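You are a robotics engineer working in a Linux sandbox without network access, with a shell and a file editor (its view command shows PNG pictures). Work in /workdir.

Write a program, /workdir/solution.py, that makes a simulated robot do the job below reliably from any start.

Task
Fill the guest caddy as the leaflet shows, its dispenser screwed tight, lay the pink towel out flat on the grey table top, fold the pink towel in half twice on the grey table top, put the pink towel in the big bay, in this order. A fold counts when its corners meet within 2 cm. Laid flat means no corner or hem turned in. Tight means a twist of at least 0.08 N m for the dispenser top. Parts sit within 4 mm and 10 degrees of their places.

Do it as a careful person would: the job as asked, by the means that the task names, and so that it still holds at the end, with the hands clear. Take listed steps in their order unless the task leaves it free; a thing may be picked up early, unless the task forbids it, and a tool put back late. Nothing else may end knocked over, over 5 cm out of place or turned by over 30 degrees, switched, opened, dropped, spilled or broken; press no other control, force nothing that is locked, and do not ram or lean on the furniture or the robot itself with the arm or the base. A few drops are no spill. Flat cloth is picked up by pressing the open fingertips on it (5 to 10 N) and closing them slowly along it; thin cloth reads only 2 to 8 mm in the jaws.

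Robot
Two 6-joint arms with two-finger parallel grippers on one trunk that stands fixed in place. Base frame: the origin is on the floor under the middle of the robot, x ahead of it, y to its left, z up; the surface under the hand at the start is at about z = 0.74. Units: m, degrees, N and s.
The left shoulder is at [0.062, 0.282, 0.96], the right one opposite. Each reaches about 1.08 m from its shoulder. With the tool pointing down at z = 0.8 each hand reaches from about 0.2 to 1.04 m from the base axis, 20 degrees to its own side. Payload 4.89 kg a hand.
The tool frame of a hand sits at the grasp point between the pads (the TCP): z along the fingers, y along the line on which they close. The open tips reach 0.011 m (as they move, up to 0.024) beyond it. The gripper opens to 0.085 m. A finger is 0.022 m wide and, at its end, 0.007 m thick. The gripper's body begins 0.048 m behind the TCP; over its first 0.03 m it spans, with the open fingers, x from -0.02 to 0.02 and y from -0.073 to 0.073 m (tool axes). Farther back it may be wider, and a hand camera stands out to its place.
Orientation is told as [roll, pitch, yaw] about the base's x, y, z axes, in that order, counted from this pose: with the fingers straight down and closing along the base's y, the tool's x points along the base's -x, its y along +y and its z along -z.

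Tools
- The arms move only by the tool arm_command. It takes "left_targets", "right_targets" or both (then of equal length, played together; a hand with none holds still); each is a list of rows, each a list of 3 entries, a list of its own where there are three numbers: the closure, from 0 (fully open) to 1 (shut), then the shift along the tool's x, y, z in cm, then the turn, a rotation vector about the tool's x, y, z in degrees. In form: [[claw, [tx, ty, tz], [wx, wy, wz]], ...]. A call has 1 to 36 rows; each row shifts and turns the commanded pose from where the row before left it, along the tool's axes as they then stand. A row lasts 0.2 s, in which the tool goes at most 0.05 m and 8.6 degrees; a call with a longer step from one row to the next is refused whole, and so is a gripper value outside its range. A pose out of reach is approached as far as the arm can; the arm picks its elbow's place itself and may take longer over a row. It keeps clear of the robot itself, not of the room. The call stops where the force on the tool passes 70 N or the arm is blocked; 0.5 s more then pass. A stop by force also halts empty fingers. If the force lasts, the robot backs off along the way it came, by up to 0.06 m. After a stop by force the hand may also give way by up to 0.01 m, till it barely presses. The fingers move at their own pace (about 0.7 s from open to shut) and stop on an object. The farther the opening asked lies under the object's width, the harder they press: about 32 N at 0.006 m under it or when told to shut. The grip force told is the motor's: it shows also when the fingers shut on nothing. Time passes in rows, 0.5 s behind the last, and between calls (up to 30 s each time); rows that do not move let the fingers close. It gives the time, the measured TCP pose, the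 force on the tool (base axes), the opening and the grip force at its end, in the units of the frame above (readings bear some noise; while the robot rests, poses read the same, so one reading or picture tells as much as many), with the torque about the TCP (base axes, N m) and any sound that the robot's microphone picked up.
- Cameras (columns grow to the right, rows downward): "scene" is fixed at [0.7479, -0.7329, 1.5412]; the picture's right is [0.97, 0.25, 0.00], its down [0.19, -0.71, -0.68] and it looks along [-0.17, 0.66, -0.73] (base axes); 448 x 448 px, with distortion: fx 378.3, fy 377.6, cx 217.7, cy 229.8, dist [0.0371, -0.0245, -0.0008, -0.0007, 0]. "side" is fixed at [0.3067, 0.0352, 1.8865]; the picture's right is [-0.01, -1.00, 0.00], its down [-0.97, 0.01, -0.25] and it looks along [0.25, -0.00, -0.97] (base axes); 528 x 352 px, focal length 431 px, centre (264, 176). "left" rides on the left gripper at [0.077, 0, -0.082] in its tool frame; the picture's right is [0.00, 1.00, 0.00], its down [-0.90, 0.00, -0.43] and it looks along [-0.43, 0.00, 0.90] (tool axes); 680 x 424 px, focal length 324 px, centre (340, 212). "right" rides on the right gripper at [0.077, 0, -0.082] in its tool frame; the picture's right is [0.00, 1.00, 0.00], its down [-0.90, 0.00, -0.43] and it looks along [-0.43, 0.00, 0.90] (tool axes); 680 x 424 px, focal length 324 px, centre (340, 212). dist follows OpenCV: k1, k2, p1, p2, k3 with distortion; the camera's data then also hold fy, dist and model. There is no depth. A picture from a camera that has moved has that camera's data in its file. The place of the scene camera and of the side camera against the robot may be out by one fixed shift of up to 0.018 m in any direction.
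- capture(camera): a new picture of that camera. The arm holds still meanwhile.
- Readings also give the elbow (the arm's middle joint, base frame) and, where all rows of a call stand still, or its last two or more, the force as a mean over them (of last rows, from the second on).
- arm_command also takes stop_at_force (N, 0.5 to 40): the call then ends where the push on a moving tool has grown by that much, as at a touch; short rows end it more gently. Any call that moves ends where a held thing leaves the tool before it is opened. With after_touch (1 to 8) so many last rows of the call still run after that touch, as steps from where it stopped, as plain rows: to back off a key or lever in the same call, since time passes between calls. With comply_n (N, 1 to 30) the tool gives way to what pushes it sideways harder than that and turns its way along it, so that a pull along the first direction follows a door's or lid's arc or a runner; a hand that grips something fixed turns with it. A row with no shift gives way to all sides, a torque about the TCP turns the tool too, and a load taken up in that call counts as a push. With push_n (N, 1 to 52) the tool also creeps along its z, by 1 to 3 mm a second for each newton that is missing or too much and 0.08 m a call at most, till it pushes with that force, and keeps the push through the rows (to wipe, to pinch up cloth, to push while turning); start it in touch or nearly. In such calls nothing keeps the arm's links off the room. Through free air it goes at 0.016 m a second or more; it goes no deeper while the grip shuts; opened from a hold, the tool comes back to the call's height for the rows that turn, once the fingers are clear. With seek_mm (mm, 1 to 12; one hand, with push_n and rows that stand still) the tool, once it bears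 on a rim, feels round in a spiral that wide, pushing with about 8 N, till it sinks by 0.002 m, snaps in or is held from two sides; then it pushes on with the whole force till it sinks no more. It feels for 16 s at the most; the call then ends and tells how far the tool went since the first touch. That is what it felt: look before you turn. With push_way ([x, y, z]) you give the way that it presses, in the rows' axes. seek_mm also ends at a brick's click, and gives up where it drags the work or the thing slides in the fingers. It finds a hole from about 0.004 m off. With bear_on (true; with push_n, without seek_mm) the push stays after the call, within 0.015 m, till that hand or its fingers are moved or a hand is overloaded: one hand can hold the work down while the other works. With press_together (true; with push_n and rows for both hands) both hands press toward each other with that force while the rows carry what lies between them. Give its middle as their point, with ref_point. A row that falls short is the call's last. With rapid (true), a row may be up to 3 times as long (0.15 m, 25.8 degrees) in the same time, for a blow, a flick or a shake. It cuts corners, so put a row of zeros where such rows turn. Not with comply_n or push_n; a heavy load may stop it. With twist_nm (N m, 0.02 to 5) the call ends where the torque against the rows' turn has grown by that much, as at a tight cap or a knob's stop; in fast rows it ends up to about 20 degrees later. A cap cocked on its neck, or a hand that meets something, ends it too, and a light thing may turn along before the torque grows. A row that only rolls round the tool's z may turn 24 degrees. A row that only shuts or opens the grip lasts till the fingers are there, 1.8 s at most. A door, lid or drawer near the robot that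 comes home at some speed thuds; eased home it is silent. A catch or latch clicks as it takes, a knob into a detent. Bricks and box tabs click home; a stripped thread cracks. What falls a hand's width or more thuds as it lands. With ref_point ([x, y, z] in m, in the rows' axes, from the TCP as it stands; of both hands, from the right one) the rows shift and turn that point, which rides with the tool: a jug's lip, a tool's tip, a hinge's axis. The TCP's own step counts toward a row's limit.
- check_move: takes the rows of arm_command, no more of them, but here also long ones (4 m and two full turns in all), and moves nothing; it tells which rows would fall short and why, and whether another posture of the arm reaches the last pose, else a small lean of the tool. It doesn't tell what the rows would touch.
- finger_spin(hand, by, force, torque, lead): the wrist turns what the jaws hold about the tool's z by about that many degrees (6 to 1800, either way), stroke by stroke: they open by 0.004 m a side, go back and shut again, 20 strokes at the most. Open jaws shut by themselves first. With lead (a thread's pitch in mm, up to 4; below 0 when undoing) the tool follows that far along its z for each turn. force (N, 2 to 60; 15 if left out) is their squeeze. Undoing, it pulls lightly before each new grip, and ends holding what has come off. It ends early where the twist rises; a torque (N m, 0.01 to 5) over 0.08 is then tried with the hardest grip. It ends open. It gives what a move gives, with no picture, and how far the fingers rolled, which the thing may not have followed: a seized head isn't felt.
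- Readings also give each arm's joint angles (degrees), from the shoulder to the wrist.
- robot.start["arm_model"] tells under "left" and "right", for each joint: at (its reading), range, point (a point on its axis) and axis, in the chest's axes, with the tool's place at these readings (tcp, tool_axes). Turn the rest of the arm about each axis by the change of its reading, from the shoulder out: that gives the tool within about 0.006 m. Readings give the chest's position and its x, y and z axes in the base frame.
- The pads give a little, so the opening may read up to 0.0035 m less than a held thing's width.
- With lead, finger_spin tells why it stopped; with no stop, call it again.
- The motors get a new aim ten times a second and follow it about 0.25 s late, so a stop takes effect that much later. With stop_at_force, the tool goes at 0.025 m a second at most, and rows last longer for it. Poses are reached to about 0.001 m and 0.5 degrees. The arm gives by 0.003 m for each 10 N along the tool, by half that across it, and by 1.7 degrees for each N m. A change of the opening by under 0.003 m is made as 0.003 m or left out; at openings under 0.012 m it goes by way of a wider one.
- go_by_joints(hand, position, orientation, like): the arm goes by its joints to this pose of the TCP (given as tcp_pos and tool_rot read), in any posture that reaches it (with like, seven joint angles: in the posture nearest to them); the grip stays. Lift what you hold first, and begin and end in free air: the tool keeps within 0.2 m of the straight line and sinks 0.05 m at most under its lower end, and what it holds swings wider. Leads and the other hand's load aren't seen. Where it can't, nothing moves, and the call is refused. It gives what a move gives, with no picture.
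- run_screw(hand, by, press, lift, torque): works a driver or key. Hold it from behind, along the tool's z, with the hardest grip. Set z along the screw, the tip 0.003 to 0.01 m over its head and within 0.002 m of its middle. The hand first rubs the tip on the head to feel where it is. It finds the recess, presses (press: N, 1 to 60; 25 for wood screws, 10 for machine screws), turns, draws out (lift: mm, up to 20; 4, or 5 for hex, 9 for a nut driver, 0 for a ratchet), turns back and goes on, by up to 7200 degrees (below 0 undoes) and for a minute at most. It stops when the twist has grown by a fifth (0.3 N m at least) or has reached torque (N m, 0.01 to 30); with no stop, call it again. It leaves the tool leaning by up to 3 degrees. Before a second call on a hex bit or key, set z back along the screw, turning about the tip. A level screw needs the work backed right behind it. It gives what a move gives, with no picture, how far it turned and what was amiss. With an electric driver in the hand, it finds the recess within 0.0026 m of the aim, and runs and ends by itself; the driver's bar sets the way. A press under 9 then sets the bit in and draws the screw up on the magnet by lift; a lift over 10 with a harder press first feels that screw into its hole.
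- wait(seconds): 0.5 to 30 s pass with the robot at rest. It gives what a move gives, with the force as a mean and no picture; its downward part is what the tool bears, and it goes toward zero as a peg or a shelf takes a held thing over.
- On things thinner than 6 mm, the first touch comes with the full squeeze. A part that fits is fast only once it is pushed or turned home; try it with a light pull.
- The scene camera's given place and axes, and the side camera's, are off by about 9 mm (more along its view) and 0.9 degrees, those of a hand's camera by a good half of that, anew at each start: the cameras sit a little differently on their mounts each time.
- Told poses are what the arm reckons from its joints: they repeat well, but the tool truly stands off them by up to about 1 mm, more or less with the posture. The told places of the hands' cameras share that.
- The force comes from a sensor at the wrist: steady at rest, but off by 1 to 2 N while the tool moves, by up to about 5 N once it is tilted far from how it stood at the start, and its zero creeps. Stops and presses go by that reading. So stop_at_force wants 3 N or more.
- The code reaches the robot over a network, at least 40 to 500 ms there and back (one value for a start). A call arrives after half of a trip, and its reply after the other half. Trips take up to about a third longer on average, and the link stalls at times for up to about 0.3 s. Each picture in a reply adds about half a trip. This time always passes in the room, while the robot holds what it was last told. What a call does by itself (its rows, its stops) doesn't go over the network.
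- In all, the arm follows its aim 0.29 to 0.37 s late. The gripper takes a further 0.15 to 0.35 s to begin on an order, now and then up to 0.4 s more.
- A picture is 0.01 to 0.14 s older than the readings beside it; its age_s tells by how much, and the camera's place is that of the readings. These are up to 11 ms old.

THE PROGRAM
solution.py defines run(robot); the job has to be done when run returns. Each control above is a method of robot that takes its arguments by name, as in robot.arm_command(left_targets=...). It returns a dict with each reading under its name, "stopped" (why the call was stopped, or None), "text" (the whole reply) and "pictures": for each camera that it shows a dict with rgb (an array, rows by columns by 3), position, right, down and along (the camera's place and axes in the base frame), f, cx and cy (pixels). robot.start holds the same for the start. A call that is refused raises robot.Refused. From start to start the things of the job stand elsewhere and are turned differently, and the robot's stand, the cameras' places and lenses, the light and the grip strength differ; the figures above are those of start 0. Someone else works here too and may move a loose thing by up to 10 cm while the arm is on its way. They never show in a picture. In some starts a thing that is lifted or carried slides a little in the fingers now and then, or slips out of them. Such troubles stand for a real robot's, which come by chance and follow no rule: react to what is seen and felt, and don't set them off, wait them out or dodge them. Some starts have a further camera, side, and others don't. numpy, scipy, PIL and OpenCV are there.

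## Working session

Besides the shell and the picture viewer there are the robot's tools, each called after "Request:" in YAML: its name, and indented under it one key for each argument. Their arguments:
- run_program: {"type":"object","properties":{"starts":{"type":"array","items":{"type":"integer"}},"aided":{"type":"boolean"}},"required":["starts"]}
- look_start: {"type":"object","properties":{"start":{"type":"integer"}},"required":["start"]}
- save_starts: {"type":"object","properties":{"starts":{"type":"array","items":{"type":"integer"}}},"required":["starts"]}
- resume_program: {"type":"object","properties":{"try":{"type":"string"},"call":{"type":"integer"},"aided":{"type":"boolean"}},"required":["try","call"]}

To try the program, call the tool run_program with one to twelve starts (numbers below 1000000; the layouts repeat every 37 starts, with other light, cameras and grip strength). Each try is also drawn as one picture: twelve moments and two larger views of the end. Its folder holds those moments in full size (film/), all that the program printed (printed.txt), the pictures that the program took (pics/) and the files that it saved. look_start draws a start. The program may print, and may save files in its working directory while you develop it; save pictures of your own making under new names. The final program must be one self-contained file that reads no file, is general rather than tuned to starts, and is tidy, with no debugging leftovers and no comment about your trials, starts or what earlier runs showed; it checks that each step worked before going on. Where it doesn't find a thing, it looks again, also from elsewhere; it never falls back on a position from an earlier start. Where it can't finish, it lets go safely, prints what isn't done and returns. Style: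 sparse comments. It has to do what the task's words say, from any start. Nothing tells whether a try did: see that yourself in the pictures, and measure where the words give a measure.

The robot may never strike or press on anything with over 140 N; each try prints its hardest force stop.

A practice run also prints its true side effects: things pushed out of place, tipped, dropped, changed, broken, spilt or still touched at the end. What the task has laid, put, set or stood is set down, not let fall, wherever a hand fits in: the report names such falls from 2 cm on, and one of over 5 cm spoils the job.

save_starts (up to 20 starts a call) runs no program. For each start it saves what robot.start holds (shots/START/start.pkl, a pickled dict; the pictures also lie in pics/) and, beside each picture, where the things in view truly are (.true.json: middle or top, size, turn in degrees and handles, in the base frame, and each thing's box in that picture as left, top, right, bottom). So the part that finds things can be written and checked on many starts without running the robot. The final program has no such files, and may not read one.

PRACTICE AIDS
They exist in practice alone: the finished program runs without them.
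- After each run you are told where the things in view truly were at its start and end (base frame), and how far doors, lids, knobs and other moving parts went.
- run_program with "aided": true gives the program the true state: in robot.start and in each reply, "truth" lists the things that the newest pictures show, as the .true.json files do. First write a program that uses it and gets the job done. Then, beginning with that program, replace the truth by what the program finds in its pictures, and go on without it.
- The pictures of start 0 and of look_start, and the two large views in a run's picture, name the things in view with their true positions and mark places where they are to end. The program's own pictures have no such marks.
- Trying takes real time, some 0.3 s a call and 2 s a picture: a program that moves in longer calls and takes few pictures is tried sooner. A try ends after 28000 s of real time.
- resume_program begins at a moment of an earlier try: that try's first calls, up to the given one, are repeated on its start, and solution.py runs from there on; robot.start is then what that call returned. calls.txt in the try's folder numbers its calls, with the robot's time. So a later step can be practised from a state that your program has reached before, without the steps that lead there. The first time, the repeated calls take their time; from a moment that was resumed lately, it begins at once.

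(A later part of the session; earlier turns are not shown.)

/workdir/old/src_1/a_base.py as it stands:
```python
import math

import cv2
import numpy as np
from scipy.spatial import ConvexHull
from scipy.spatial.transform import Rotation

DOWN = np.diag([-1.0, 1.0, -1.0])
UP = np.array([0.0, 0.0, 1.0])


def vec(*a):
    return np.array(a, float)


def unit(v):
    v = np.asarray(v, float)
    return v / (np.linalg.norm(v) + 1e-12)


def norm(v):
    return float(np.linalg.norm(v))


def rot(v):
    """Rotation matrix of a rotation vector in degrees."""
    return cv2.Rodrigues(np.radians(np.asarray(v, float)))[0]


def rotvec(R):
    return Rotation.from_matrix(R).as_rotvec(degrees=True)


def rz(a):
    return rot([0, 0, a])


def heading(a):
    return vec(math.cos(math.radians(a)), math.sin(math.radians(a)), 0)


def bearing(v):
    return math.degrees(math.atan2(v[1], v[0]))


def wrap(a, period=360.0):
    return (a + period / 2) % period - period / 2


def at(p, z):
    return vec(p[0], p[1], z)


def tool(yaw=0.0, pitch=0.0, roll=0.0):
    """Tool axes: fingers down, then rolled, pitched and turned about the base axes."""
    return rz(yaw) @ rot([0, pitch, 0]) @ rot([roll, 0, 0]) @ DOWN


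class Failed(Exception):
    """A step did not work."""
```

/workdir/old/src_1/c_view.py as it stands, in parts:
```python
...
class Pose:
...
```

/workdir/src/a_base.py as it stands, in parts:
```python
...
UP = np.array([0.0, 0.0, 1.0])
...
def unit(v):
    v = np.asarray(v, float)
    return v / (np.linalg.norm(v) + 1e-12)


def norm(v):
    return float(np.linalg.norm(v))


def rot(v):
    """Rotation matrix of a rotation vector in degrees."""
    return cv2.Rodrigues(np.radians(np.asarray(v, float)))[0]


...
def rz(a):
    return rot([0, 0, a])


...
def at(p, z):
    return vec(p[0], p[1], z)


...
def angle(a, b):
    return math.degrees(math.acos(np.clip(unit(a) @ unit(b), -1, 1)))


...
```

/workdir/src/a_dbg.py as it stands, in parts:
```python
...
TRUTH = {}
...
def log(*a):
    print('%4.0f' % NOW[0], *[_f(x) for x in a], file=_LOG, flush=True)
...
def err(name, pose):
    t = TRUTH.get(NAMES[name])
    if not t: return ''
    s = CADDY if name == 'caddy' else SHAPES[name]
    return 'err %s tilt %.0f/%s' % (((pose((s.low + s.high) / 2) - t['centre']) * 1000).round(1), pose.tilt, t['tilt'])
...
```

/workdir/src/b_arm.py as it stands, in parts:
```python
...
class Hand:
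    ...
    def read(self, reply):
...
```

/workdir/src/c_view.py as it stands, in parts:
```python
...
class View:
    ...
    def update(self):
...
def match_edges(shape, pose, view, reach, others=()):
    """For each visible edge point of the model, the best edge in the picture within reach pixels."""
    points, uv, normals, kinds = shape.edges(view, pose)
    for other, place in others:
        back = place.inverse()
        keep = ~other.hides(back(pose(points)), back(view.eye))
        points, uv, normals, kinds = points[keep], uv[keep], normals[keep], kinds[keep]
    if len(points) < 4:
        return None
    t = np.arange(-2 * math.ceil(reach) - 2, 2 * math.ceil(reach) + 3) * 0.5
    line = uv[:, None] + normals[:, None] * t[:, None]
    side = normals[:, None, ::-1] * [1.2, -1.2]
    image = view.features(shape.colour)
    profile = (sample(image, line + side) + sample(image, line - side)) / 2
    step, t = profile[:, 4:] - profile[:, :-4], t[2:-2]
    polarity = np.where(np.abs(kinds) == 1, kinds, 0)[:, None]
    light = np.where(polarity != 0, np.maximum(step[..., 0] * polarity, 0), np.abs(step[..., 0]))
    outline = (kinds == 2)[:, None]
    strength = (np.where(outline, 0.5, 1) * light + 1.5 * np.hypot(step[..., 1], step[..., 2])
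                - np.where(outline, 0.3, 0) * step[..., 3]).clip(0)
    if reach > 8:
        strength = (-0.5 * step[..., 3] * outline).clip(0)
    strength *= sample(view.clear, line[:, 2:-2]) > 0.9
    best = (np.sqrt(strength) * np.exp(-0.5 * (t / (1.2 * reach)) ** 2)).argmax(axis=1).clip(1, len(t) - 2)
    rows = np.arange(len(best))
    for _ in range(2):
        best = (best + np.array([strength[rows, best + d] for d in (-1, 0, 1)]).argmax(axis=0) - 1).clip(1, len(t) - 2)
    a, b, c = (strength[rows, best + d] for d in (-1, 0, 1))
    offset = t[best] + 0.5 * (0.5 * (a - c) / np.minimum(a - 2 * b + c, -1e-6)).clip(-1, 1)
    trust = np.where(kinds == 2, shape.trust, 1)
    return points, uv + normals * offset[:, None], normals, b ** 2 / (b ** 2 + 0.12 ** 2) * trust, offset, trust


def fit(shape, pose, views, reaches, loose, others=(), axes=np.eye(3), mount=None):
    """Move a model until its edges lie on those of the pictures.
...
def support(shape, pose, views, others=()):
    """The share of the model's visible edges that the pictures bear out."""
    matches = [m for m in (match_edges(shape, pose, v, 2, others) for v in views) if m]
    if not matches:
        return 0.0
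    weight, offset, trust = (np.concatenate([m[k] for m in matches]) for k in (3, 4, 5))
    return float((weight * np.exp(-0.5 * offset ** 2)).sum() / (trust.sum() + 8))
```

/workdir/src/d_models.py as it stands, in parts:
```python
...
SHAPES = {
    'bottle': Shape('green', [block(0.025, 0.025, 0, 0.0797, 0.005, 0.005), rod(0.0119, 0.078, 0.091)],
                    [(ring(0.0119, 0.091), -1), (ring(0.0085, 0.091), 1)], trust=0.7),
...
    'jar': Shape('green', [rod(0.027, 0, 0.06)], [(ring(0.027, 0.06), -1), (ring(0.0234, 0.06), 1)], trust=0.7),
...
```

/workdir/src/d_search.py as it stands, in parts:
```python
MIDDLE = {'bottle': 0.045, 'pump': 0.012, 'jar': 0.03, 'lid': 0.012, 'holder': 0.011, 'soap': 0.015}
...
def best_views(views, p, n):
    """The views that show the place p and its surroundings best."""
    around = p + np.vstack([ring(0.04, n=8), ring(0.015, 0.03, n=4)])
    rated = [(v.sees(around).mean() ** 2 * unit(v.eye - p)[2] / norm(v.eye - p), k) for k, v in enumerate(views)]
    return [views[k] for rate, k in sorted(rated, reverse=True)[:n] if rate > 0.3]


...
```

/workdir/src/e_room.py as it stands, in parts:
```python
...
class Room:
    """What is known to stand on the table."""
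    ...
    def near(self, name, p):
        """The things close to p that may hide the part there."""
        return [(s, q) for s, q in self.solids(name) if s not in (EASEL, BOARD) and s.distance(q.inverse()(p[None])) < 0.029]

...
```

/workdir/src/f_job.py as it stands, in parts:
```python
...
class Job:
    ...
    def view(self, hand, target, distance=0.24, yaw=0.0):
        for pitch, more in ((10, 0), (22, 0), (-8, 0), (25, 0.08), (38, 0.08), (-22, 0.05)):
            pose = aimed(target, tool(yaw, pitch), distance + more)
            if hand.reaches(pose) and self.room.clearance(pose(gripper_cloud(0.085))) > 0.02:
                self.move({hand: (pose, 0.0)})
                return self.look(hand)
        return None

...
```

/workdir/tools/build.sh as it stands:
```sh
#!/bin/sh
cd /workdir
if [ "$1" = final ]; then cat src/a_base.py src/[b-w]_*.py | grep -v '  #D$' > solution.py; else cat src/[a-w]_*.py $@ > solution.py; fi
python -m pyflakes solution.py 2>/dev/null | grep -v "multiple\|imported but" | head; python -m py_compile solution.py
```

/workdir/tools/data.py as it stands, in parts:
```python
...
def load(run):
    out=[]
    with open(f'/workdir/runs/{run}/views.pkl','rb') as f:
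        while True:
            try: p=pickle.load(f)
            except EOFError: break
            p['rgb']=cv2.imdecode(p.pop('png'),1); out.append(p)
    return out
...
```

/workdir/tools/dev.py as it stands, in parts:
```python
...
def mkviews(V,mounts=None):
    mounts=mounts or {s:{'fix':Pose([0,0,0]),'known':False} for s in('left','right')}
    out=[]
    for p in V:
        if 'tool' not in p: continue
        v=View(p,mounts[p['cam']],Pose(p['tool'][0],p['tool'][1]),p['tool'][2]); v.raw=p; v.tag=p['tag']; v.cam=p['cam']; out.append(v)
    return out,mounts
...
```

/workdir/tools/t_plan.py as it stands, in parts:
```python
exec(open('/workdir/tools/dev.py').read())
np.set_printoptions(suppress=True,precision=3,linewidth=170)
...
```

```bash
cd /workdir
python - <<'E'
s=open('src/c_view.py').read()
s=s.replace("""    t = np.arange(-2 * math.ceil(reach) - 2, 2 * math.ceil(reach) + 3) * 0.5
""","""    zoom = max(1.0, 0.24 / norm(pose(points[0]) - view.eye))
    wide, reach = reach > 10, reach * zoom
    t = np.arange(-2 * math.ceil(reach) - 2, 2 * math.ceil(reach) + 3) * 0.5
""")
s=s.replace("    if reach > 8:\n","    if wide:\n")
s=s.replace("return points, uv + normals * offset[:, None], normals, b ** 2 / (b ** 2 + 0.12 ** 2) * trust, offset, trust","return points, uv + normals * offset[:, None], normals / zoom, b ** 2 / (b ** 2 + 0.1 ** 2) * trust, offset / zoom, trust")
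open('src/c_view.py','w').write(s)
s=open('tools/dev.py').read()
s+='''
def views8(run):
    out=[]; M={}
    for p in load(run):
        m={'fix':Pose(p['fix'][0],p['fix'][1]),'known':True}
        if p['fix'][2] is not None: m['grey']=p['fix'][2]
        M[p['cam']]=M.get(p['cam']) or m
        if norm(p['fix'][0])>0 and norm(M[p['cam']]['fix'].p)==0: M[p['cam']]['fix']=m['fix']
        out.append(p)
    return mkviews(out,M)[0]
def room_of(v):
    r=Room(); P={k:Pose(*q) for k,q in v.raw['parts'].items()}
    r.caddy,r.board,r.leaflet=(P.pop(k,None) for k in('caddy','board','leaflet')); r.parts=P; return r
'''
open('tools/dev.py','w').write(s)
E
cat >> src/d_search.py <<'E'


def polish(name, pose, views, others=()):
    """Fit a part freely; the pump, which leans in many ways, from several first poses."""
    shape, starts = SHAPES[name], [pose]
    if name == 'pump' and pose.tilt > 60:
        across = unit(np.cross(UP, pose.R[:, 2]))
        starts += [Pose(pose.p, rot(across * a) @ pose.R @ rz(b)) for a, b in ((-14, 0), (16, 0), (0, 20), (0, -20))]
    fits = [fit(shape, q, views, (7, 5, 4, 3, 2), (0.008, 0.008, 0.005, 8, 8, 10), others) for q in starts]
    return max(((support(shape, q, views, others), q) for q in fits), key=lambda f: f[0])


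def fit_resting(name, pose, views, level, others=()):
    """Fit a part on the assumption that it rests on a level surface."""
    shape = SHAPES[name]
    for reaches in ((8, 6, 4), (3, 2)):
        if name == 'pump':
            R = rot(unit(np.cross(UP, pose.R[:, 2])) * (102.7 - pose.tilt)) @ pose.R
            low = (shape.pieces[0] @ R[2]).min()
            axes, loose = np.c_[unit(at(R[:, 2], 0)), unit(np.cross(UP, R[:, 2])), UP], (0.005, 0.005, 0.0005, 2, 0.7, 6)
            R = max((R @ rz(a) for a in range(-24, 25, 8)), key=lambda Q: support(shape, Pose(pose.p, Q), views[-1:]))
        else:
            k = np.abs(pose.R[2]).argmax()
            axis = pose.R[:, k] * np.sign(pose.R[2, k])
            R = rot(unit(np.cross(axis, UP)) * angle(axis, UP)) @ pose.R
            low = (shape.points @ R[2]).min()
            axes, loose = np.eye(3), (0.005, 0.005, 0.0005, 0.3, 0.3, 6)
        p = pose(0, 0, MIDDLE[name]) - R[:, 2] * MIDDLE[name]
        pose = fit(shape, Pose(at(p, level - low), R), views, reaches, loose, others, axes)
    return support(shape, pose, views, others), pose
E
cat > tools/t_p.py <<'E'
exec(open('/workdir/tools/dev.py').read())
np.set_printoptions(suppress=True,precision=1,linewidth=170)
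import re
for s in (0,1,12,15,28,34):
    V=views8(f'008_start{s}'); L=open(f'runs/008_start{s}/log.txt').read().split('\n'); pic=None; done=set()
    for l in L:
        m=re.match(r'\s*\d+ pic (\d+)',l)
        if m: pic=int(m[1])
        m=re.match(r'\s*\d+ refit (pump|bottle) 2',l)
        if m and (m[1],V[pic].cam) not in done:
            n=m[1]; done.add((n,V[pic].cam)); v=V[pic]; room=room_of(V[pic-1]); TRUTH.clear(); TRUTH.update(v.raw['truth']); po=room.parts[n]; t0=time.time()
            if v.cam=='right':
                vs=best_views([u for u in V[:8] if u.cam=='right'],po.p,2)+[v]; sc,q=polish(n,po,vs,room.near(n,po.p))
            else: sc,q=fit_resting(n,po,[v],0.746,room.near(n,po.p))
            print(s,n,v.cam,'%.2f %.2f'%(sc,support(SHAPES[n],q,[v])),err(n,q),'%.1fs'%(time.time()-t0),'  was',l[19:])
E
python tools/t_p.py
```

```text
0 bottle right 0.64 0.51 err [-0.1 -1.5 -0.9] tilt 2/0 0.1s   was  0.510 err [-0.6 -1.1  0.7] tilt 2/0
0 bottle left 0.68 0.68 err [-0.1  0.2  0.5] tilt 0/0 0.0s   was  0.623 err [0.1 0.3 0.3] tilt 0/0
0 pump right 0.54 0.35 err [ 2.8 -3.2  3.7] tilt 102/103 0.2s   was .296 err [ 0.7 -2.2  2.1] tilt 101/103
0 pump left 0.65 0.66 err [ 1.4 -1.9 -5.1] tilt 103/103 0.0s   was .585 err [ 0.1 -0.4 -0.2] tilt 101/103
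1 bottle right 0.55 0.36 err [ 1.1 -0.3  2.7] tilt 90/90 0.0s   was  0.499 err [0.  0.9 0.7] tilt 89/90
1 bottle left 0.72 0.72 err [-0.4 -0.2  0.5] tilt 0/0 0.0s   was  0.596 err [-0.4 -0.2  1. ] tilt 0/0
1 pump right 0.69 0.72 err [-1.1  1.5  3.6] tilt 104/103 0.1s   was .639 err [0.9 1.1 2.9] tilt 104/103
1 pump left 0.73 0.73 err [ 1.4 -1.8 -1.1] tilt 103/103 0.0s   was .621 err [ 0.7 -0.8  0.5] tilt 101/103
12 bottle right 0.49 0.49 err [ 1.6 -0.2  3.1] tilt 1/0 0.1s   was  0.377 err [ 2.1  0.6 -0. ] tilt 1/0
12 bottle left 0.66 0.66 err [1.5 1.7 0.6] tilt 0/0 0.0s   was  0.597 err [1.1 1.4 1.3] tilt 0/0
12 pump right 0.51 0.46 err [ 2.7 -3.7 -3.5] tilt 112/122 0.2s   was .322 err [ 5.1 -2.8 -4.3] tilt 108/122
12 pump left 0.44 0.45 err [ 1.9  0.7 -1.2] tilt 103/103 0.0s   was .481 err [-2.1  2.9 11. ] tilt 106/103
15 bottle right 0.68 0.65 err [-0.6 -1.1  0.9] tilt 87/90 0.0s   was  0.507 err [ 1.  -1.7 -0.7] tilt 88/90
15 bottle left 0.69 0.69 err [ 0.7  0.5 -0. ] tilt 90/90 0.0s   was  0.505 err [ 0.2 -0.5 -0.5] tilt 90/90
15 pump right 0.75 0.74 err [-0.2 -0.7  2.2] tilt 103/103 0.1s   was .589 err [-0.3 -0.6 -1. ] tilt 99/103
15 pump left 0.74 0.74 err [-0.9 -2.  -5. ] tilt 103/103 0.0s   was .650 err [-2.1 -0.1  2.4] tilt 103/103
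28 bottle right 0.56 0.48 err [ 0.8 -0.1 -1.5] tilt 7/7 0.0s   was  0.446 err [0.9 0.8 0.3] tilt 7/7
28 bottle left 0.64 0.64 err [0.7 0.8 0.5] tilt 0/0 0.0s   was  0.569 err [0.3 0.6 2.2] tilt 0/0
28 pump right 0.56 0.46 err [1.  2.1 0.6] tilt 101/103 0.1s   was .456 err [1.4 2.3 0.8] tilt 101/103
28 pump left 0.68 0.68 err [-0.8  0.2 -0.9] tilt 103/103 0.0s   was .603 err [-0.9  0.9  2.3] tilt 104/103
34 bottle right 0.55 0.24 err [-1.1  0.7  1.4] tilt 12/12 0.0s   was  0.393 err [2.  1.5 0.7] tilt 10/12
34 bottle left 0.61 0.61 err [-0.1  0.5  0.5] tilt 0/0 0.0s   was  0.536 err [-0.1  0.4  1.3] tilt 0/0
34 pump right 0.59 0.61 err [-0.7  2.6 -2.8] tilt 102/103 0.1s   was .316 err [1.  1.8 2.2] tilt 106/103
34 pump left 0.55 0.55 err [0.7 1.6 5.2] tilt 103/103 0.0s   was .527 err [-0.8  1.   2.1] tilt 103/103
```

```bash
cd /workdir; ls; ls src tools runs | head -100; wc -l src/*.py tools/*; cat tools/build.sh
```

```text
__pycache__
log.txt
old
pics
runs
shots
solution.py
src
start0
tools
v
runs:
003_start1
004_start0
005_start0
006_start16
006_start17
006_start26
006_start27
007_start0
007_start1
007_start12
007_start13
007_start15
007_start17
007_start2
007_start25
007_start27
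007_start28
007_start34
007_start4
008_start0
008_start1
008_start12
008_start15
008_start28
008_start34

src:
a_base.py
a_dbg.py
b_arm.py
c_view.py
d_models.py
d_search.py
e_room.py
f_job.py
x_probe.py

tools:
build.sh
data.py
dev.py
mont.py
t_caddy.py
t_dims.py
t_find.py
t_p.py
t_parts.py
t_plan.py
t_pump.py
tr.py
   95 src/a_base.py
   32 src/a_dbg.py
  119 src/b_arm.py
  275 src/c_view.py
   50 src/d_models.py
  140 src/d_search.py
  144 src/e_room.py
  329 src/f_job.py
   18 src/x_probe.py
    4 tools/build.sh
   15 tools/data.py
   62 tools/dev.py
   15 tools/mont.py
   19 tools/t_caddy.py
   25 tools/t_dims.py
   21 tools/t_find.py
   15 tools/t_p.py
   16 tools/t_parts.py
   26 tools/t_plan.py
   20 tools/t_pump.py
    6 tools/tr.py
 1446 total
#!/bin/sh
cd /workdir
if [ "$1" = final ]; then cat src/a_base.py src/[b-w]_*.py | grep -v '  #D$' > solution.py; else cat src/[a-w]_*.py $@ > solution.py; fi
python -m pyflakes solution.py 2>/dev/null | grep -v "multiple\|imported but" | head; python -m py_compile solution.py
```

```bash
cd /workdir; cat src/a_base.py src/a_dbg.py src/b_arm.py
```

```text
import math

import cv2
import numpy as np
from scipy.spatial import ConvexHull
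from scipy.spatial.transform import Rotation

DOWN = np.diag([-1.0, 1.0, -1.0])
UP = np.array([0.0, 0.0, 1.0])
TABLE = 0.74


def vec(*a):
    return np.array(a, float)


def unit(v):
    v = np.asarray(v, float)
    return v / (np.linalg.norm(v) + 1e-12)


def norm(v):
    return float(np.linalg.norm(v))


def rot(v):
    """Rotation matrix of a rotation vector in degrees."""
    return cv2.Rodrigues(np.radians(np.asarray(v, float)))[0]


def rotvec(R):
    return Rotation.from_matrix(R).as_rotvec(degrees=True)


def rz(a):
    return rot([0, 0, a])


def heading(a):
    return vec(math.cos(math.radians(a)), math.sin(math.radians(a)), 0)


def bearing(v):
    return math.degrees(math.atan2(v[1], v[0]))


def wrap(a, period=360.0):
    return (a + period / 2) % period - period / 2


def at(p, z):
    return vec(p[0], p[1], z)


def tool(yaw=0.0, pitch=0.0, roll=0.0):
    """Tool axes: fingers down, then rolled, pitched and turned about the base axes."""
    return rz(yaw) @ rot([0, pitch, 0]) @ rot([roll, 0, 0]) @ DOWN


def yaw_of(R):
    """The yaw of tool axes, whichever way they lean."""
    return math.degrees(math.atan2(-R[1, 0] - R[0, 1], R[1, 1] - R[0, 0]))


def angle(a, b):
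    return math.degrees(math.acos(np.clip(unit(a) @ unit(b), -1, 1)))


class Pose:
    def __init__(self, p, R=None):
        self.p, self.R = np.array(p, float), np.eye(3) if R is None else R

    def __call__(self, *x):
        return np.asarray(x[0] if len(x) == 1 else x, float) @ self.R.T + self.p

    def __matmul__(self, other):
        return Pose(self(other.p), self.R @ other.R)

    def __add__(self, shift):
        return Pose(self.p + shift, self.R)

    def inverse(self):
        return Pose(-self.R.T @ self.p, self.R.T)

    @property
    def yaw(self):
        return bearing(self.R[:, 0])

    @property
    def tilt(self):
        return angle(self.R[:, 2], UP)


class Failed(Exception):
    """A step did not work."""

import time, pickle
T0 = time.time()
_LOG = open('log.txt', 'w')
TRUTH = {}
NOW = [0.0]
NAMES = {'bottle': 'square dispenser bottle', 'jar': 'round guest jar', 'lid': 'wooden jar lid', 'holder': 'oblong soap holder', 'soap': 'yellow guest soap', 'pump': 'dispenser top', 'caddy': 'guest caddy'}
def _f(x):
    if isinstance(x, np.ndarray): return str(np.round(x, 1 if np.abs(x).max() > 3 else 3).tolist()).replace(' ', '')
    return '%.3f' % x if isinstance(x, (float, np.floating)) else x
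def log(*a):
    print('%4.0f' % NOW[0], *[_f(x) for x in a], file=_LOG, flush=True)
def show(B, tag, h, goal=None):
    NOW[0] = B.reply['time_s']
    log(tag, h.side[0], h.p if goal is None else 'off ' + str(((h.p - goal) * 1000).round(1)), 'yaw %.0f' % yaw_of(h.R), 'F', h.force.round(1), 'gap %.1f' % (h.gap * 1000), (B.reply['stopped'] or '')[:160])
_N = [0]
def keep(job, hand, reply):
    NOW[0] = job.body.reply['time_s']
    t = {t['name']: t for t in reply.get('truth', [])}
    TRUTH.clear(); TRUTH.update(t)
    p = dict(reply['pictures'][hand.side]); p['png'] = cv2.imencode('.png', p.pop('rgb'))[1]
    p.update(tag=_N[0], cam=hand.side, truth=t, tool=(hand.p, hand.R, hand.gap), time=NOW[0], fix=(hand.mount['fix'].p, hand.mount['fix'].R, hand.mount.get('grey')),
             parts={n: (q.p, q.R) for n, q in list(job.room.parts.items()) + [(k, getattr(job.room, k)) for k in ('caddy', 'board', 'leaflet')] if q})
    with open('views.pkl', 'ab') as f: pickle.dump(p, f)
    log('pic', _N[0], hand.side[0]); _N[0] += 1
def err(name, pose):
    t = TRUTH.get(NAMES[name])
    if not t: return ''
    s = CADDY if name == 'caddy' else SHAPES[name]
    return 'err %s tilt %.0f/%s' % (((pose((s.low + s.high) / 2) - t['centre']) * 1000).round(1), pose.tilt, t['tilt'])
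def probe(job):
    pass


def tip_reach(gap):
    """How far the finger tips stand beyond the TCP at an opening."""
    return float(np.interp(gap, [0, 0.021, 0.0425, 0.059, 0.072, 0.0852], [0.0244, 0.0246, 0.0227, 0.0193, 0.016, 0.0114]))


def claw_for(gap):
    return float(np.clip(1 - gap / 0.0852, 0, 1))


class Hand:
    """Latest readings and the kinematics of one arm."""

    def __init__(self, side, start):
        self.side = side
        self.sign = 1 if side == 'left' else -1
        self.claw, self.held = 0.0, None
        self.mount = {'fix': Pose([0, 0, 0]), 'known': False}
        model = start['arm_model'][side]
        chest, axes = vec(*start['chest position']), np.array(start['chest axes']).T
        used = [k for k, a in enumerate(model['axis']) if norm(a) > 0.5]
        self.used = used
        self.q0 = np.array(model['at'])[used]
        self.limits = np.array(model['range'])[used]
        self.points = np.array(model['point'])[used] @ axes.T + chest
        self.axes = np.array([unit(axes @ model['axis'][k]) for k in used])
        self.read(start)
        self.p0, self.R0 = self.p, self.R

    def read(self, reply):
        s = self.side
        roll, pitch, yaw = reply[s + '_tool_rot']
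        self.p, self.R = vec(*reply[s + '_tcp_pos']), tool(yaw, pitch, roll)
        self.force = vec(*reply.get(s + '_mean force', reply[s + '_ft_force']))
        self.torque = vec(*reply[s + '_torque'])
        self.gap = reply[s + '_finger_gap']
        self.q = np.array(reply[s + '_joint angles'])[self.used]

    @property
    def pose(self):
        return Pose(self.p, self.R)

    def chain(self, q):
        R, t = np.eye(3), np.zeros(3)
        points, axes = [], []
        for a, c, dq in zip(self.axes, self.points, q - self.q0):
            points.append(R @ c + t)
            axes.append(R @ a)
            J = rot(a * dq)
            R, t = R @ J, R @ (c - J @ c) + t
        return R @ self.p0 + t, R @ self.R0, np.array(points), np.array(axes)

    def swing(self, p):
        return bearing(p - self.points[0]) - bearing(self.p0 - self.points[0])

    def reaches(self, pose):
        """Whether the arm takes this pose with ease, its wrist clear of the table and of its own base."""
        q = self.q0.copy()
        swing = self.swing(pose(0, 0, -0.24))
        q[0] += swing * self.axes[0, 2]
        q[5] = wrap(q[5] + (yaw_of(pose.R) - yaw_of(self.R0) - swing) * self.axes[5, 2])
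        for _ in range(25):
            p, R, points, axes = self.chain(q)
            e = np.r_[pose.p - p, 0.3 * np.radians(rotvec(pose.R @ R.T))]
            if norm(e) < 1e-3:
                return bool((q > self.limits[:, 0] + 6).all() and (q < self.limits[:, 1] - 6).all() and q[2] > 20
                            and abs(q[4] - 90) < 68 and points[3, 2] > TABLE + 0.09)
            J = np.c_[np.cross(axes, p - points), 0.3 * axes].T
            dq = np.degrees(J.T @ np.linalg.solve(J @ J.T + 1e-4 * np.eye(6), e))
            q += dq * min(1, 25 / (np.abs(dq).max() + 1e-9))
        return False


class Body:
    """Both arms: turns lists of way points (position, axes, claw) into rows."""

    def __init__(self, robot):
        self.robot = robot
        self.left, self.right = Hand('left', robot.start), Hand('right', robot.start)
        self.reply = robot.start

    def call(self, name, **args):
        self.reply = getattr(self.robot, name)(**args)
        self.left.read(self.reply)
        self.right.read(self.reply)
        return self.reply

    def rows(self, paths, step, turn):
        state = {h: (h.p, h.R, h.claw) for h in paths}
        rows = {h: [] for h in paths}
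        for k in range(len(next(iter(paths.values())))):
            legs, n = {}, 1
            for h, path in paths.items():
                p, R, claw = state[h]
                goal = tuple(path[k]) + (None,) * (3 - len(path[k]))
                state[h] = tuple(old if new is None else new for old, new in zip(state[h], goal))
                legs[h] = (state[h][0] - p, R, rotvec(R.T @ state[h][1]))
                n = max(n, math.ceil(norm(legs[h][0]) / step), math.ceil(norm(legs[h][2]) / turn))
            for h, (shift, R, spin) in legs.items():
                for _ in range(n):
                    rows[h].append([float(state[h][2]), (R.T @ shift * 100 / n).tolist(), (spin / n).tolist()])
                    R = R @ rot(spin / n)
        return rows

    def play(self, paths, step=0.048, turn=8.4, **options):
        """Run way points for one or both hands; returns why it stopped, or None."""
        rows = self.rows(paths, step, turn)
        for k in range(0, len(next(iter(rows.values()))), 36):
            part = {h.side + '_targets': r[k:k + 36] for h, r in rows.items()}
            reply = self.call('arm_command', **part, **options)
            for h, r in rows.items():
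                h.claw = r[k:k + 36][-1][0]
            if reply['stopped']:
                return reply['stopped']
        return None

    def go(self, hand, *path, **options):
        return self.play({hand: path}, **options)
```

```bash
cd /workdir; cat src/c_view.py src/d_models.py
```

```text
# Hue (degrees in log chroma against the table), its spread, the least and the most saturation.
COLOURS = {
    'green': (-147, 24, 0.075, 9),
    'yellow': (-84, 11, 0.09, 9),
    'board': (-56, 9, 0.2, 9),
    'wood': (-35, 11, 0.11, 9),
    'pink': (-12, 9, 0.2, 9),
    'metal': (-45, 24, 0.04, 0.3),
    'blue': (150, 25, 0.2, 9),
}


def ramp(x, low, high):
    return np.clip((x - low) / (high - low), 0, 1)


def sample(image, uv):
    """Bilinear values of an image at an array of pixel positions."""
    flat = uv.reshape(-1, 2).astype(np.float32)
    n = len(flat)
    flat = np.resize(flat, (n // 1024 + 1, 1024, 2))
    out = cv2.remap(image, flat, None, cv2.INTER_LINEAR, borderMode=cv2.BORDER_CONSTANT)
    return out.reshape((-1,) + image.shape[2:])[:n].reshape(uv.shape[:-1] + image.shape[2:])


CAMERA = Pose([0.077, 0, -0.082], rot([0, -25.4, 0]) @ rz(90))


class View:
    """One picture of a hand camera; mount is that camera's shared correction."""

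    def __init__(self, picture, mount, hand, gap):
        self.told = hand @ CAMERA
        self.mount, self.hand, self.gap = mount, hand, gap
        self.f, self.centre = picture['f'], vec(picture['cx'] - 0.5, picture['cy'] - 0.5)
        logs = np.log(cv2.GaussianBlur(picture['rgb'].astype(np.float32), (0, 0), 0.7) + 8)
        self.size = logs.shape[1::-1]
        self.light = logs.mean(axis=2)
        chroma = np.dstack([logs[..., 0] - logs[..., 1], logs[..., 2] - logs[..., 1]])
        some = chroma[::3, ::3][(self.light[::3, ::3] > 4.2) & (self.light[::3, ::3] < 5.5)]
        counts = np.histogram2d(*some.T, bins=41, range=[[-0.205, 0.205]] * 2)[0]
        grey = np.unravel_index(cv2.GaussianBlur(counts, (0, 0), 1).argmax(), counts.shape)
        self.chroma = chroma - np.float32(mount.setdefault('grey', (vec(*grey) - 20) * 0.01))
        self.saturation, hue = cv2.cartToPolar(self.chroma[..., 0], self.chroma[..., 1], angleInDegrees=True)
        self.hue = hue
        self.maps = {}
        self.update()

    def update(self):
        self.pose = self.told @ self.mount['fix']
        self.eye = self.pose.p
        self.clear = np.zeros(self.size[::-1], np.float32)
        self.clear[3:-3, 3:-3] = 1
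        for piece in finger_outlines(self.gap):
            hull = cv2.convexHull(self.project(self.hand(piece)).astype(np.int32))
            cv2.fillConvexPoly(self.clear, hull, 0)
            cv2.polylines(self.clear, [hull], True, 0, 11 if self.mount['known'] else 45)

    def project(self, points, pose=None):
        pose = pose or self.pose
        q = (points - pose.p) @ pose.R
        return q[..., :2] * (self.f / np.maximum(q[..., 2:], 0.01)) + self.centre

    def ground(self, uv, z):
        """Where the rays of these pixels meet the level z."""
        uv = (np.asarray(uv, float) - self.centre) / self.f
        rays = np.concatenate([uv, np.ones_like(uv[..., :1])], axis=-1) @ self.pose.R.T
        return self.eye + rays * ((z - self.eye[2]) / np.minimum(rays[..., 2:], -0.05))

    def colour(self, name):
        if name not in self.maps:
            hue, spread, least, most = COLOURS[name]
            off = np.abs((self.hue - hue + 180) % 360 - 180)
            self.maps[name] = (ramp(off, 1.6 * spread, 0.8 * spread) * ramp(self.saturation, 0.6 * least, 1.4 * least)
                               * ramp(self.saturation, 1.2 * most, 0.8 * most) * ramp(self.light, 3.2, 3.6)).astype(np.float32)
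        return self.maps[name]

    def features(self, name):
        """Brightness, chroma and the share of one colour, in one image."""
        if (name,) not in self.maps:
            self.maps[name,] = np.dstack([self.light, self.chroma, self.colour(name)])
        return self.maps[name,]

    def ridges(self):
        """For eight directions, how near each pixel is to an edge that faces that way."""
        if 'ridges' not in self.maps:
            image = np.dstack([self.light, 1.5 * cv2.GaussianBlur(self.chroma, (0, 0), 0.8)])
            gx, gy = (cv2.Sobel(image, -1, *d, scale=0.25) for d in ((1, 0), (0, 1)))
            xx, yy, xy = ((a * b).sum(axis=2) for a, b in ((gx, gx), (gy, gy), (gx, gy)))
            power = xx + yy + 1e-9
            strength = power / (power + 0.1 ** 2) * self.clear
            maps = []
            for a in np.arange(8) * np.pi / 4:
                facing = (((xx - yy) * math.cos(a) + 2 * xy * math.sin(a)) / power).clip(0) ** 2
                maps.append(cv2.blur(cv2.dilate(strength * facing, np.ones((3, 3), np.uint8)), (3, 3)))
            self.maps['ridges'] = np.array(maps)
        return self.maps['ridges']

    def sees(self, points):
        return sample(self.clear, self.project(points)) > 0.9


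def finger_outlines(gap):
    """Convex outlines of what the gripper's own camera sees of it, in tool axes."""
    tip, y = tip_reach(gap), gap / 2
    pieces = []
    for s in (-1, 1):
        pad = [(y, tip), (y + 0.008, tip), (y + 0.014, tip - 0.02), (y, tip - 0.04), (y + 0.018, tip - 0.04)]
        link = [(y, tip - 0.038), (y + 0.022, tip - 0.038), (0.075, -0.055), (max(0, y - 0.025), -0.055)]
        pieces.append(np.array([(x, s * a, z) for x in (-0.011, 0.011) for a, z in pad]))
        pieces.append(np.array([(x, s * a, z) for x in (-0.016, 0.016) for a, z in link]))
    return pieces


def ring(radius, z=0.0, x=0.0, y=0.0, n=28):
    a = np.arange(n) * 2 * np.pi / n
    return np.c_[x + radius * np.cos(a), y + radius * np.sin(a), np.full(n, z)]


def frame(hx, hy, z=0.0, r=0.0, x=0.0, y=0.0):
    """A rectangle of half sizes hx, hy with corners of radius r, anticlockwise."""
    out = []
    for k, (sx, sy) in enumerate(((1, 1), (-1, 1), (-1, -1), (1, -1))):
        for a in np.linspace(90 * k, 90 * k + 90, 4 if r else 1):
            out.append(vec(x + sx * (hx - r), y + sy * (hy - r), z) + r * heading(a))
    return np.array(out)


def resample(loop, spacing, along=(0, 0, 0)):
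    """Points and tangents on a closed polyline, evenly spaced as seen along a direction."""
    closed = np.vstack([loop, loop[:1]])
    steps = np.diff(closed, axis=0)
    lengths = np.linalg.norm(steps - np.outer(steps @ along, along), axis=1) + 1e-9
    ends = np.cumsum(lengths)
    n = max(6, int(ends[-1] / spacing))
    s = (np.arange(n) + 0.5) * ends[-1] / n
    k = np.searchsorted(ends, s)
    tangents = steps[k] / lengths[k, None]
    return closed[k + 1] - tangents * (ends[k] - s)[:, None], tangents


class Shape:
    """A thing as convex pieces, with rims (loop, step in brightness outward) on its top."""

    def __init__(self, colour, pieces, rims=(), spacing=0.003, trust=1.0):
        self.colour, self.spacing, self.trust = colour, spacing, trust
        self.pieces = [np.vstack(p) for p in pieces]
        self.points = np.vstack(self.pieces)
        self.low, self.high = self.points.min(axis=0), self.points.max(axis=0)
        self.middle = self.points.mean(axis=0)
        self.planes = [np.unique(ConvexHull(p).equations.round(5), axis=0) for p in self.pieces]
        self.rims = [resample(loop, spacing) + (step,) for loop, step in rims]

    def distance(self, points):
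        """About how near the nearest of these points (own axes) comes."""
        near = points[((points > self.low - 0.03) & (points < self.high + 0.03)).all(axis=1)]
        if not len(near):
            return 0.03
        return min((near @ planes[:, :3].T + planes[:, 3]).max(axis=1).min() for planes in self.planes)

    def hides(self, points, eye):
        """Which points (own axes) lie behind the shape as seen from the eye."""
        hidden = np.zeros(len(points), bool)
        for planes in self.planes:
            start = points @ planes[:, :3].T + planes[:, 3] + 0.0006
            slope = (eye - points) @ planes[:, :3].T
            t = -start / np.where(np.abs(slope) < 1e-9, 1e-9, slope)
            enter = np.where(slope < 0, t, 0).max(axis=1)
            hidden |= np.maximum(enter, 0) < np.minimum(np.where(slope >= 0, t, 1).min(axis=1), 1)
        return hidden

    def edges(self, view, pose):
        """Visible edge points (own axes), their outward normals in the picture, and their kind."""
        eye = pose.inverse()(view.eye)
        found = []
        for piece in self.pieces:
            order = cv2.convexHull(view.project(pose(piece)).astype(np.float32), returnPoints=False)[:, 0]
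            points, tangents = resample(piece[order], self.spacing, unit(eye - piece[0]))
            found.append((points, tangents, np.full(len(points), 2)))
        for points, tangents, step in self.rims:
            if eye[2] - points[0, 2] > 0.25 * norm(eye - points[0]):
                found.append((points, -tangents, np.full(len(points), step)))
        points, tangents, kinds = (np.concatenate(x) for x in zip(*found))
        uv = view.project(pose(points))
        along = view.project(pose(points + tangents * 0.001)) - uv
        normals = along[:, ::-1] * [1, -1] / (np.linalg.norm(along, axis=1, keepdims=True) + 1e-9)
        keep = (sample(view.clear, uv) > 0.9) & ~self.hides(points, eye)
        return points[keep], uv[keep], normals[keep], kinds[keep]


def match_edges(shape, pose, view, reach, others=()):
    """For each visible edge point of the model, the best edge in the picture within reach pixels."""
    points, uv, normals, kinds = shape.edges(view, pose)
    for other, place in others:
        back = place.inverse()
        keep = ~other.hides(back(pose(points)), back(view.eye))
        points, uv, normals, kinds = points[keep], uv[keep], normals[keep], kinds[keep]
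    if len(points) < 4:
        return None
    zoom = max(1.0, 0.24 / norm(pose(points[0]) - view.eye))
    wide, reach = reach > 10, reach * zoom
    t = np.arange(-2 * math.ceil(reach) - 2, 2 * math.ceil(reach) + 3) * 0.5
    line = uv[:, None] + normals[:, None] * t[:, None]
    side = normals[:, None, ::-1] * [1.2, -1.2]
    image = view.features(shape.colour)
    profile = (sample(image, line + side) + sample(image, line - side)) / 2
    step, t = profile[:, 4:] - profile[:, :-4], t[2:-2]
    polarity = np.where(np.abs(kinds) == 1, kinds, 0)[:, None]
    light = np.where(polarity != 0, np.maximum(step[..., 0] * polarity, 0), np.abs(step[..., 0]))
    outline = (kinds == 2)[:, None]
    strength = (np.where(outline, 0.5, 1) * light + 1.5 * np.hypot(step[..., 1], step[..., 2])
                - np.where(outline, 0.3, 0) * step[..., 3]).clip(0)
    if wide:
        strength = (-0.5 * step[..., 3] * outline).clip(0)
    strength *= sample(view.clear, line[:, 2:-2]) > 0.9
    best = (np.sqrt(strength) * np.exp(-0.5 * (t / (1.2 * reach)) ** 2)).argmax(axis=1).clip(1, len(t) - 2)
    rows = np.arange(len(best))
    for _ in range(2):
        best = (best + np.array([strength[rows, best + d] for d in (-1, 0, 1)]).argmax(axis=0) - 1).clip(1, len(t) - 2)
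    a, b, c = (strength[rows, best + d] for d in (-1, 0, 1))
    offset = t[best] + 0.5 * (0.5 * (a - c) / np.minimum(a - 2 * b + c, -1e-6)).clip(-1, 1)
    trust = np.where(kinds == 2, shape.trust, 1)
    return points, uv + normals * offset[:, None], normals / zoom, b ** 2 / (b ** 2 + 0.1 ** 2) * trust, offset / zoom, trust


def fit(shape, pose, views, reaches, loose, others=(), axes=np.eye(3), mount=None):
    """Move a model until its edges lie on those of the pictures.

    loose is the pose's expected error along and about the axes; with mount, that camera's place is fitted too.
    """
    scale = np.array(tuple(loose) + ((0.005,) * 3 + (0.6,) * 3 if mount else ()))
    middle = pose(shape.middle)
    first = mount['fix'] if mount else None

    def unpack(x):
        x = x * scale
        turn = rot(axes @ x[3:6])
        moved = Pose(middle + turn @ (pose.p - middle) + axes @ x[:3], turn @ pose.R)
        return moved, first @ Pose(x[6:9], rot(x[9:])) if mount else None

    def residuals(x, matches):
        moved, fix = unpack(x)
        return np.concatenate([((v.project(moved(m[0]), v.told @ fix if v.mount is mount else None) - m[1]) * m[2]).sum(1)
                               for v, m in matches])

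    x = np.zeros(len(scale))
    for reach in reaches:
        matches = [(v, match_edges(shape, unpack(x)[0], v, reach, others)) for v in views]
        matches = [(v, m) for v, m in matches if m]
        if not matches:
            break
        weight = np.concatenate([m[3] for _, m in matches])
        r = residuals(x, matches)
        J = np.array([residuals(x + 0.01 * e, matches) - r for e in np.eye(len(x))]).T / 0.01
        dx = np.zeros(len(x))
        for _ in range(5):
            w = 0.25 * weight / (1 + ((r + J @ dx) / (0.3 * reach)) ** 2) ** 2 / max(1, reach / 3) ** 2
            dx = -np.linalg.solve(J.T @ (J * w[:, None]) + np.eye(len(x)), J.T @ (w * r) + x)
        x = x + dx
        if mount:
            mount['fix'] = unpack(x)[1]
            for v in views:
                v.update()
    return unpack(x)[0]


def support(shape, pose, views, others=()):
    """The share of the model's visible edges that the pictures bear out."""
    matches = [m for m in (match_edges(shape, pose, v, 2, others) for v in views) if m]
    if not matches:
        return 0.0
    weight, offset, trust = (np.concatenate([m[k] for m in matches]) for k in (3, 4, 5))
    return float((weight * np.exp(-0.5 * offset ** 2)).sum() / (trust.sum() + 8))


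# Models stand on z = 0 with their long side along x. The pump's z = 0 is its collar's lower edge, x its spout.
WELL_Y, FLOOR = 0.0967, 0.006
WELL_X = {'bottle': 0.0944, 'jar': 0.0141, 'holder': -0.0769}
BAY_Y = -0.0442


def block(hx, hy, low, high, r=0.0, bevel=0.0, y=0.0):
    levels = [(low, bevel), (low + 0.3 * bevel, 0.3 * bevel), (low + bevel, 0),
              (high - bevel, 0), (high - 0.3 * bevel, 0.3 * bevel), (high, bevel)]
    return [frame(hx - d, hy - d, z, r and max(r - d, 0.0005), y=y) for z, d in (levels if bevel else levels[::5])]


def rod(radius, low, high, x=0.0, y=0.0, n=28):
    return [ring(radius, z, x, y, n) for z in (low, high)]


CADDY = Shape('wood', [block(0.13, 0.0958, 0, 0.0293, y=-0.0442), block(0.13, 0.046, 0, 0.0153, y=0.094)],
              [(frame(0.1235, 0.0893, 0.0293, y=-0.0442), 0),
               (frame(0.0265, 0.0265, 0.0153, x=WELL_X['bottle'], y=WELL_Y), 0),
               (ring(0.0285, 0.0153, WELL_X['jar'], WELL_Y), 0),
               (frame(0.0435, 0.0295, 0.0153, x=WELL_X['holder'], y=WELL_Y), 0)], 0.008)
WALLS = Shape('wood', [block(0.13, 0.046, 0, 0.0153, y=0.094), block(0.13, 0.14, 0, FLOOR)]
              + [block(0.13, 0.0035, 0, 0.0293, y=y) for y in (-0.1365, 0.0481)]
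              + [[p + (x, 0, 0) for p in block(0.0035, 0.0958, 0, 0.0293, y=-0.0442)] for x in (-0.1265, 0.1265)])
EASEL = Shape('metal', [[np.array([(x, y, z) for y in (-0.21, 0.21) for x, z in ((0, 0), (0.153, 0.265), (0.2, 0))])]])
BOARD = Shape('board', [block(0.16, 0.085, 0, 0.0085)], spacing=0.006)
POST = Shape('board', [rod(0.011, 0, 0.085, 0.1, 0.045, 12)])
SPOUT = [p @ rot([0, 90, 0]).T + [0, 0, 0.0377] for p in rod(0.0031, 0.005, 0.032, n=10)]
SHAPES = {
    'bottle': Shape('green', [block(0.025, 0.025, 0, 0.0797, 0.005, 0.005), rod(0.0119, 0.078, 0.091)],
                    [(ring(0.0119, 0.091), -1), (ring(0.0085, 0.091), 1)], trust=0.7),
    'pump': Shape('metal', [rod(0.0159, 0, 0.0167, n=20), rod(0.0041, 0.016, 0.032, n=10), rod(0.0096, 0.0315, 0.0428, n=16),
                            SPOUT, rod(0.0028, -0.0607, 0.001, n=10)], spacing=0.0025),
    'jar': Shape('green', [rod(0.027, 0, 0.06)], [(ring(0.027, 0.06), -1), (ring(0.0234, 0.06), 1)], trust=0.7),
    'lid': Shape('wood', [rod(0.0269, 0.0074, 0.0134), rod(0.0073, 0.0124, 0.029, n=16), rod(0.022, 0, 0.008)],
                 [(ring(0.025, 0.0134), 0), (ring(0.0058, 0.029), 0)]),
    'holder': Shape('green', [block(0.0418, 0.0278, 0, 0.022, 0.0074)], [(frame(0.0388, 0.0248, 0.022, 0.0045), 1)]),
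    'soap': Shape('yellow', [block(0.0353, 0.0214, 0, 0.03, 0.006, 0.005)]),
}
# The ways a part may lie: its turn from upright, and the yaw after which it looks the same.
RESTS = {
    'bottle': [((0, 0, 0), 90), ((0, 90, 0), 360)],
    'pump': [((103, 0, 0), 360), ((-103, 0, 0), 360)],
    'jar': [((0, 0, 0), 1), ((0, 90, 0), 360)],
    'lid': [((0, 0, 0), 1)],
    'holder': [((0, 0, 0), 180)],
    'soap': [((0, 0, 0), 180), ((90, 0, 0), 180)],
}
```

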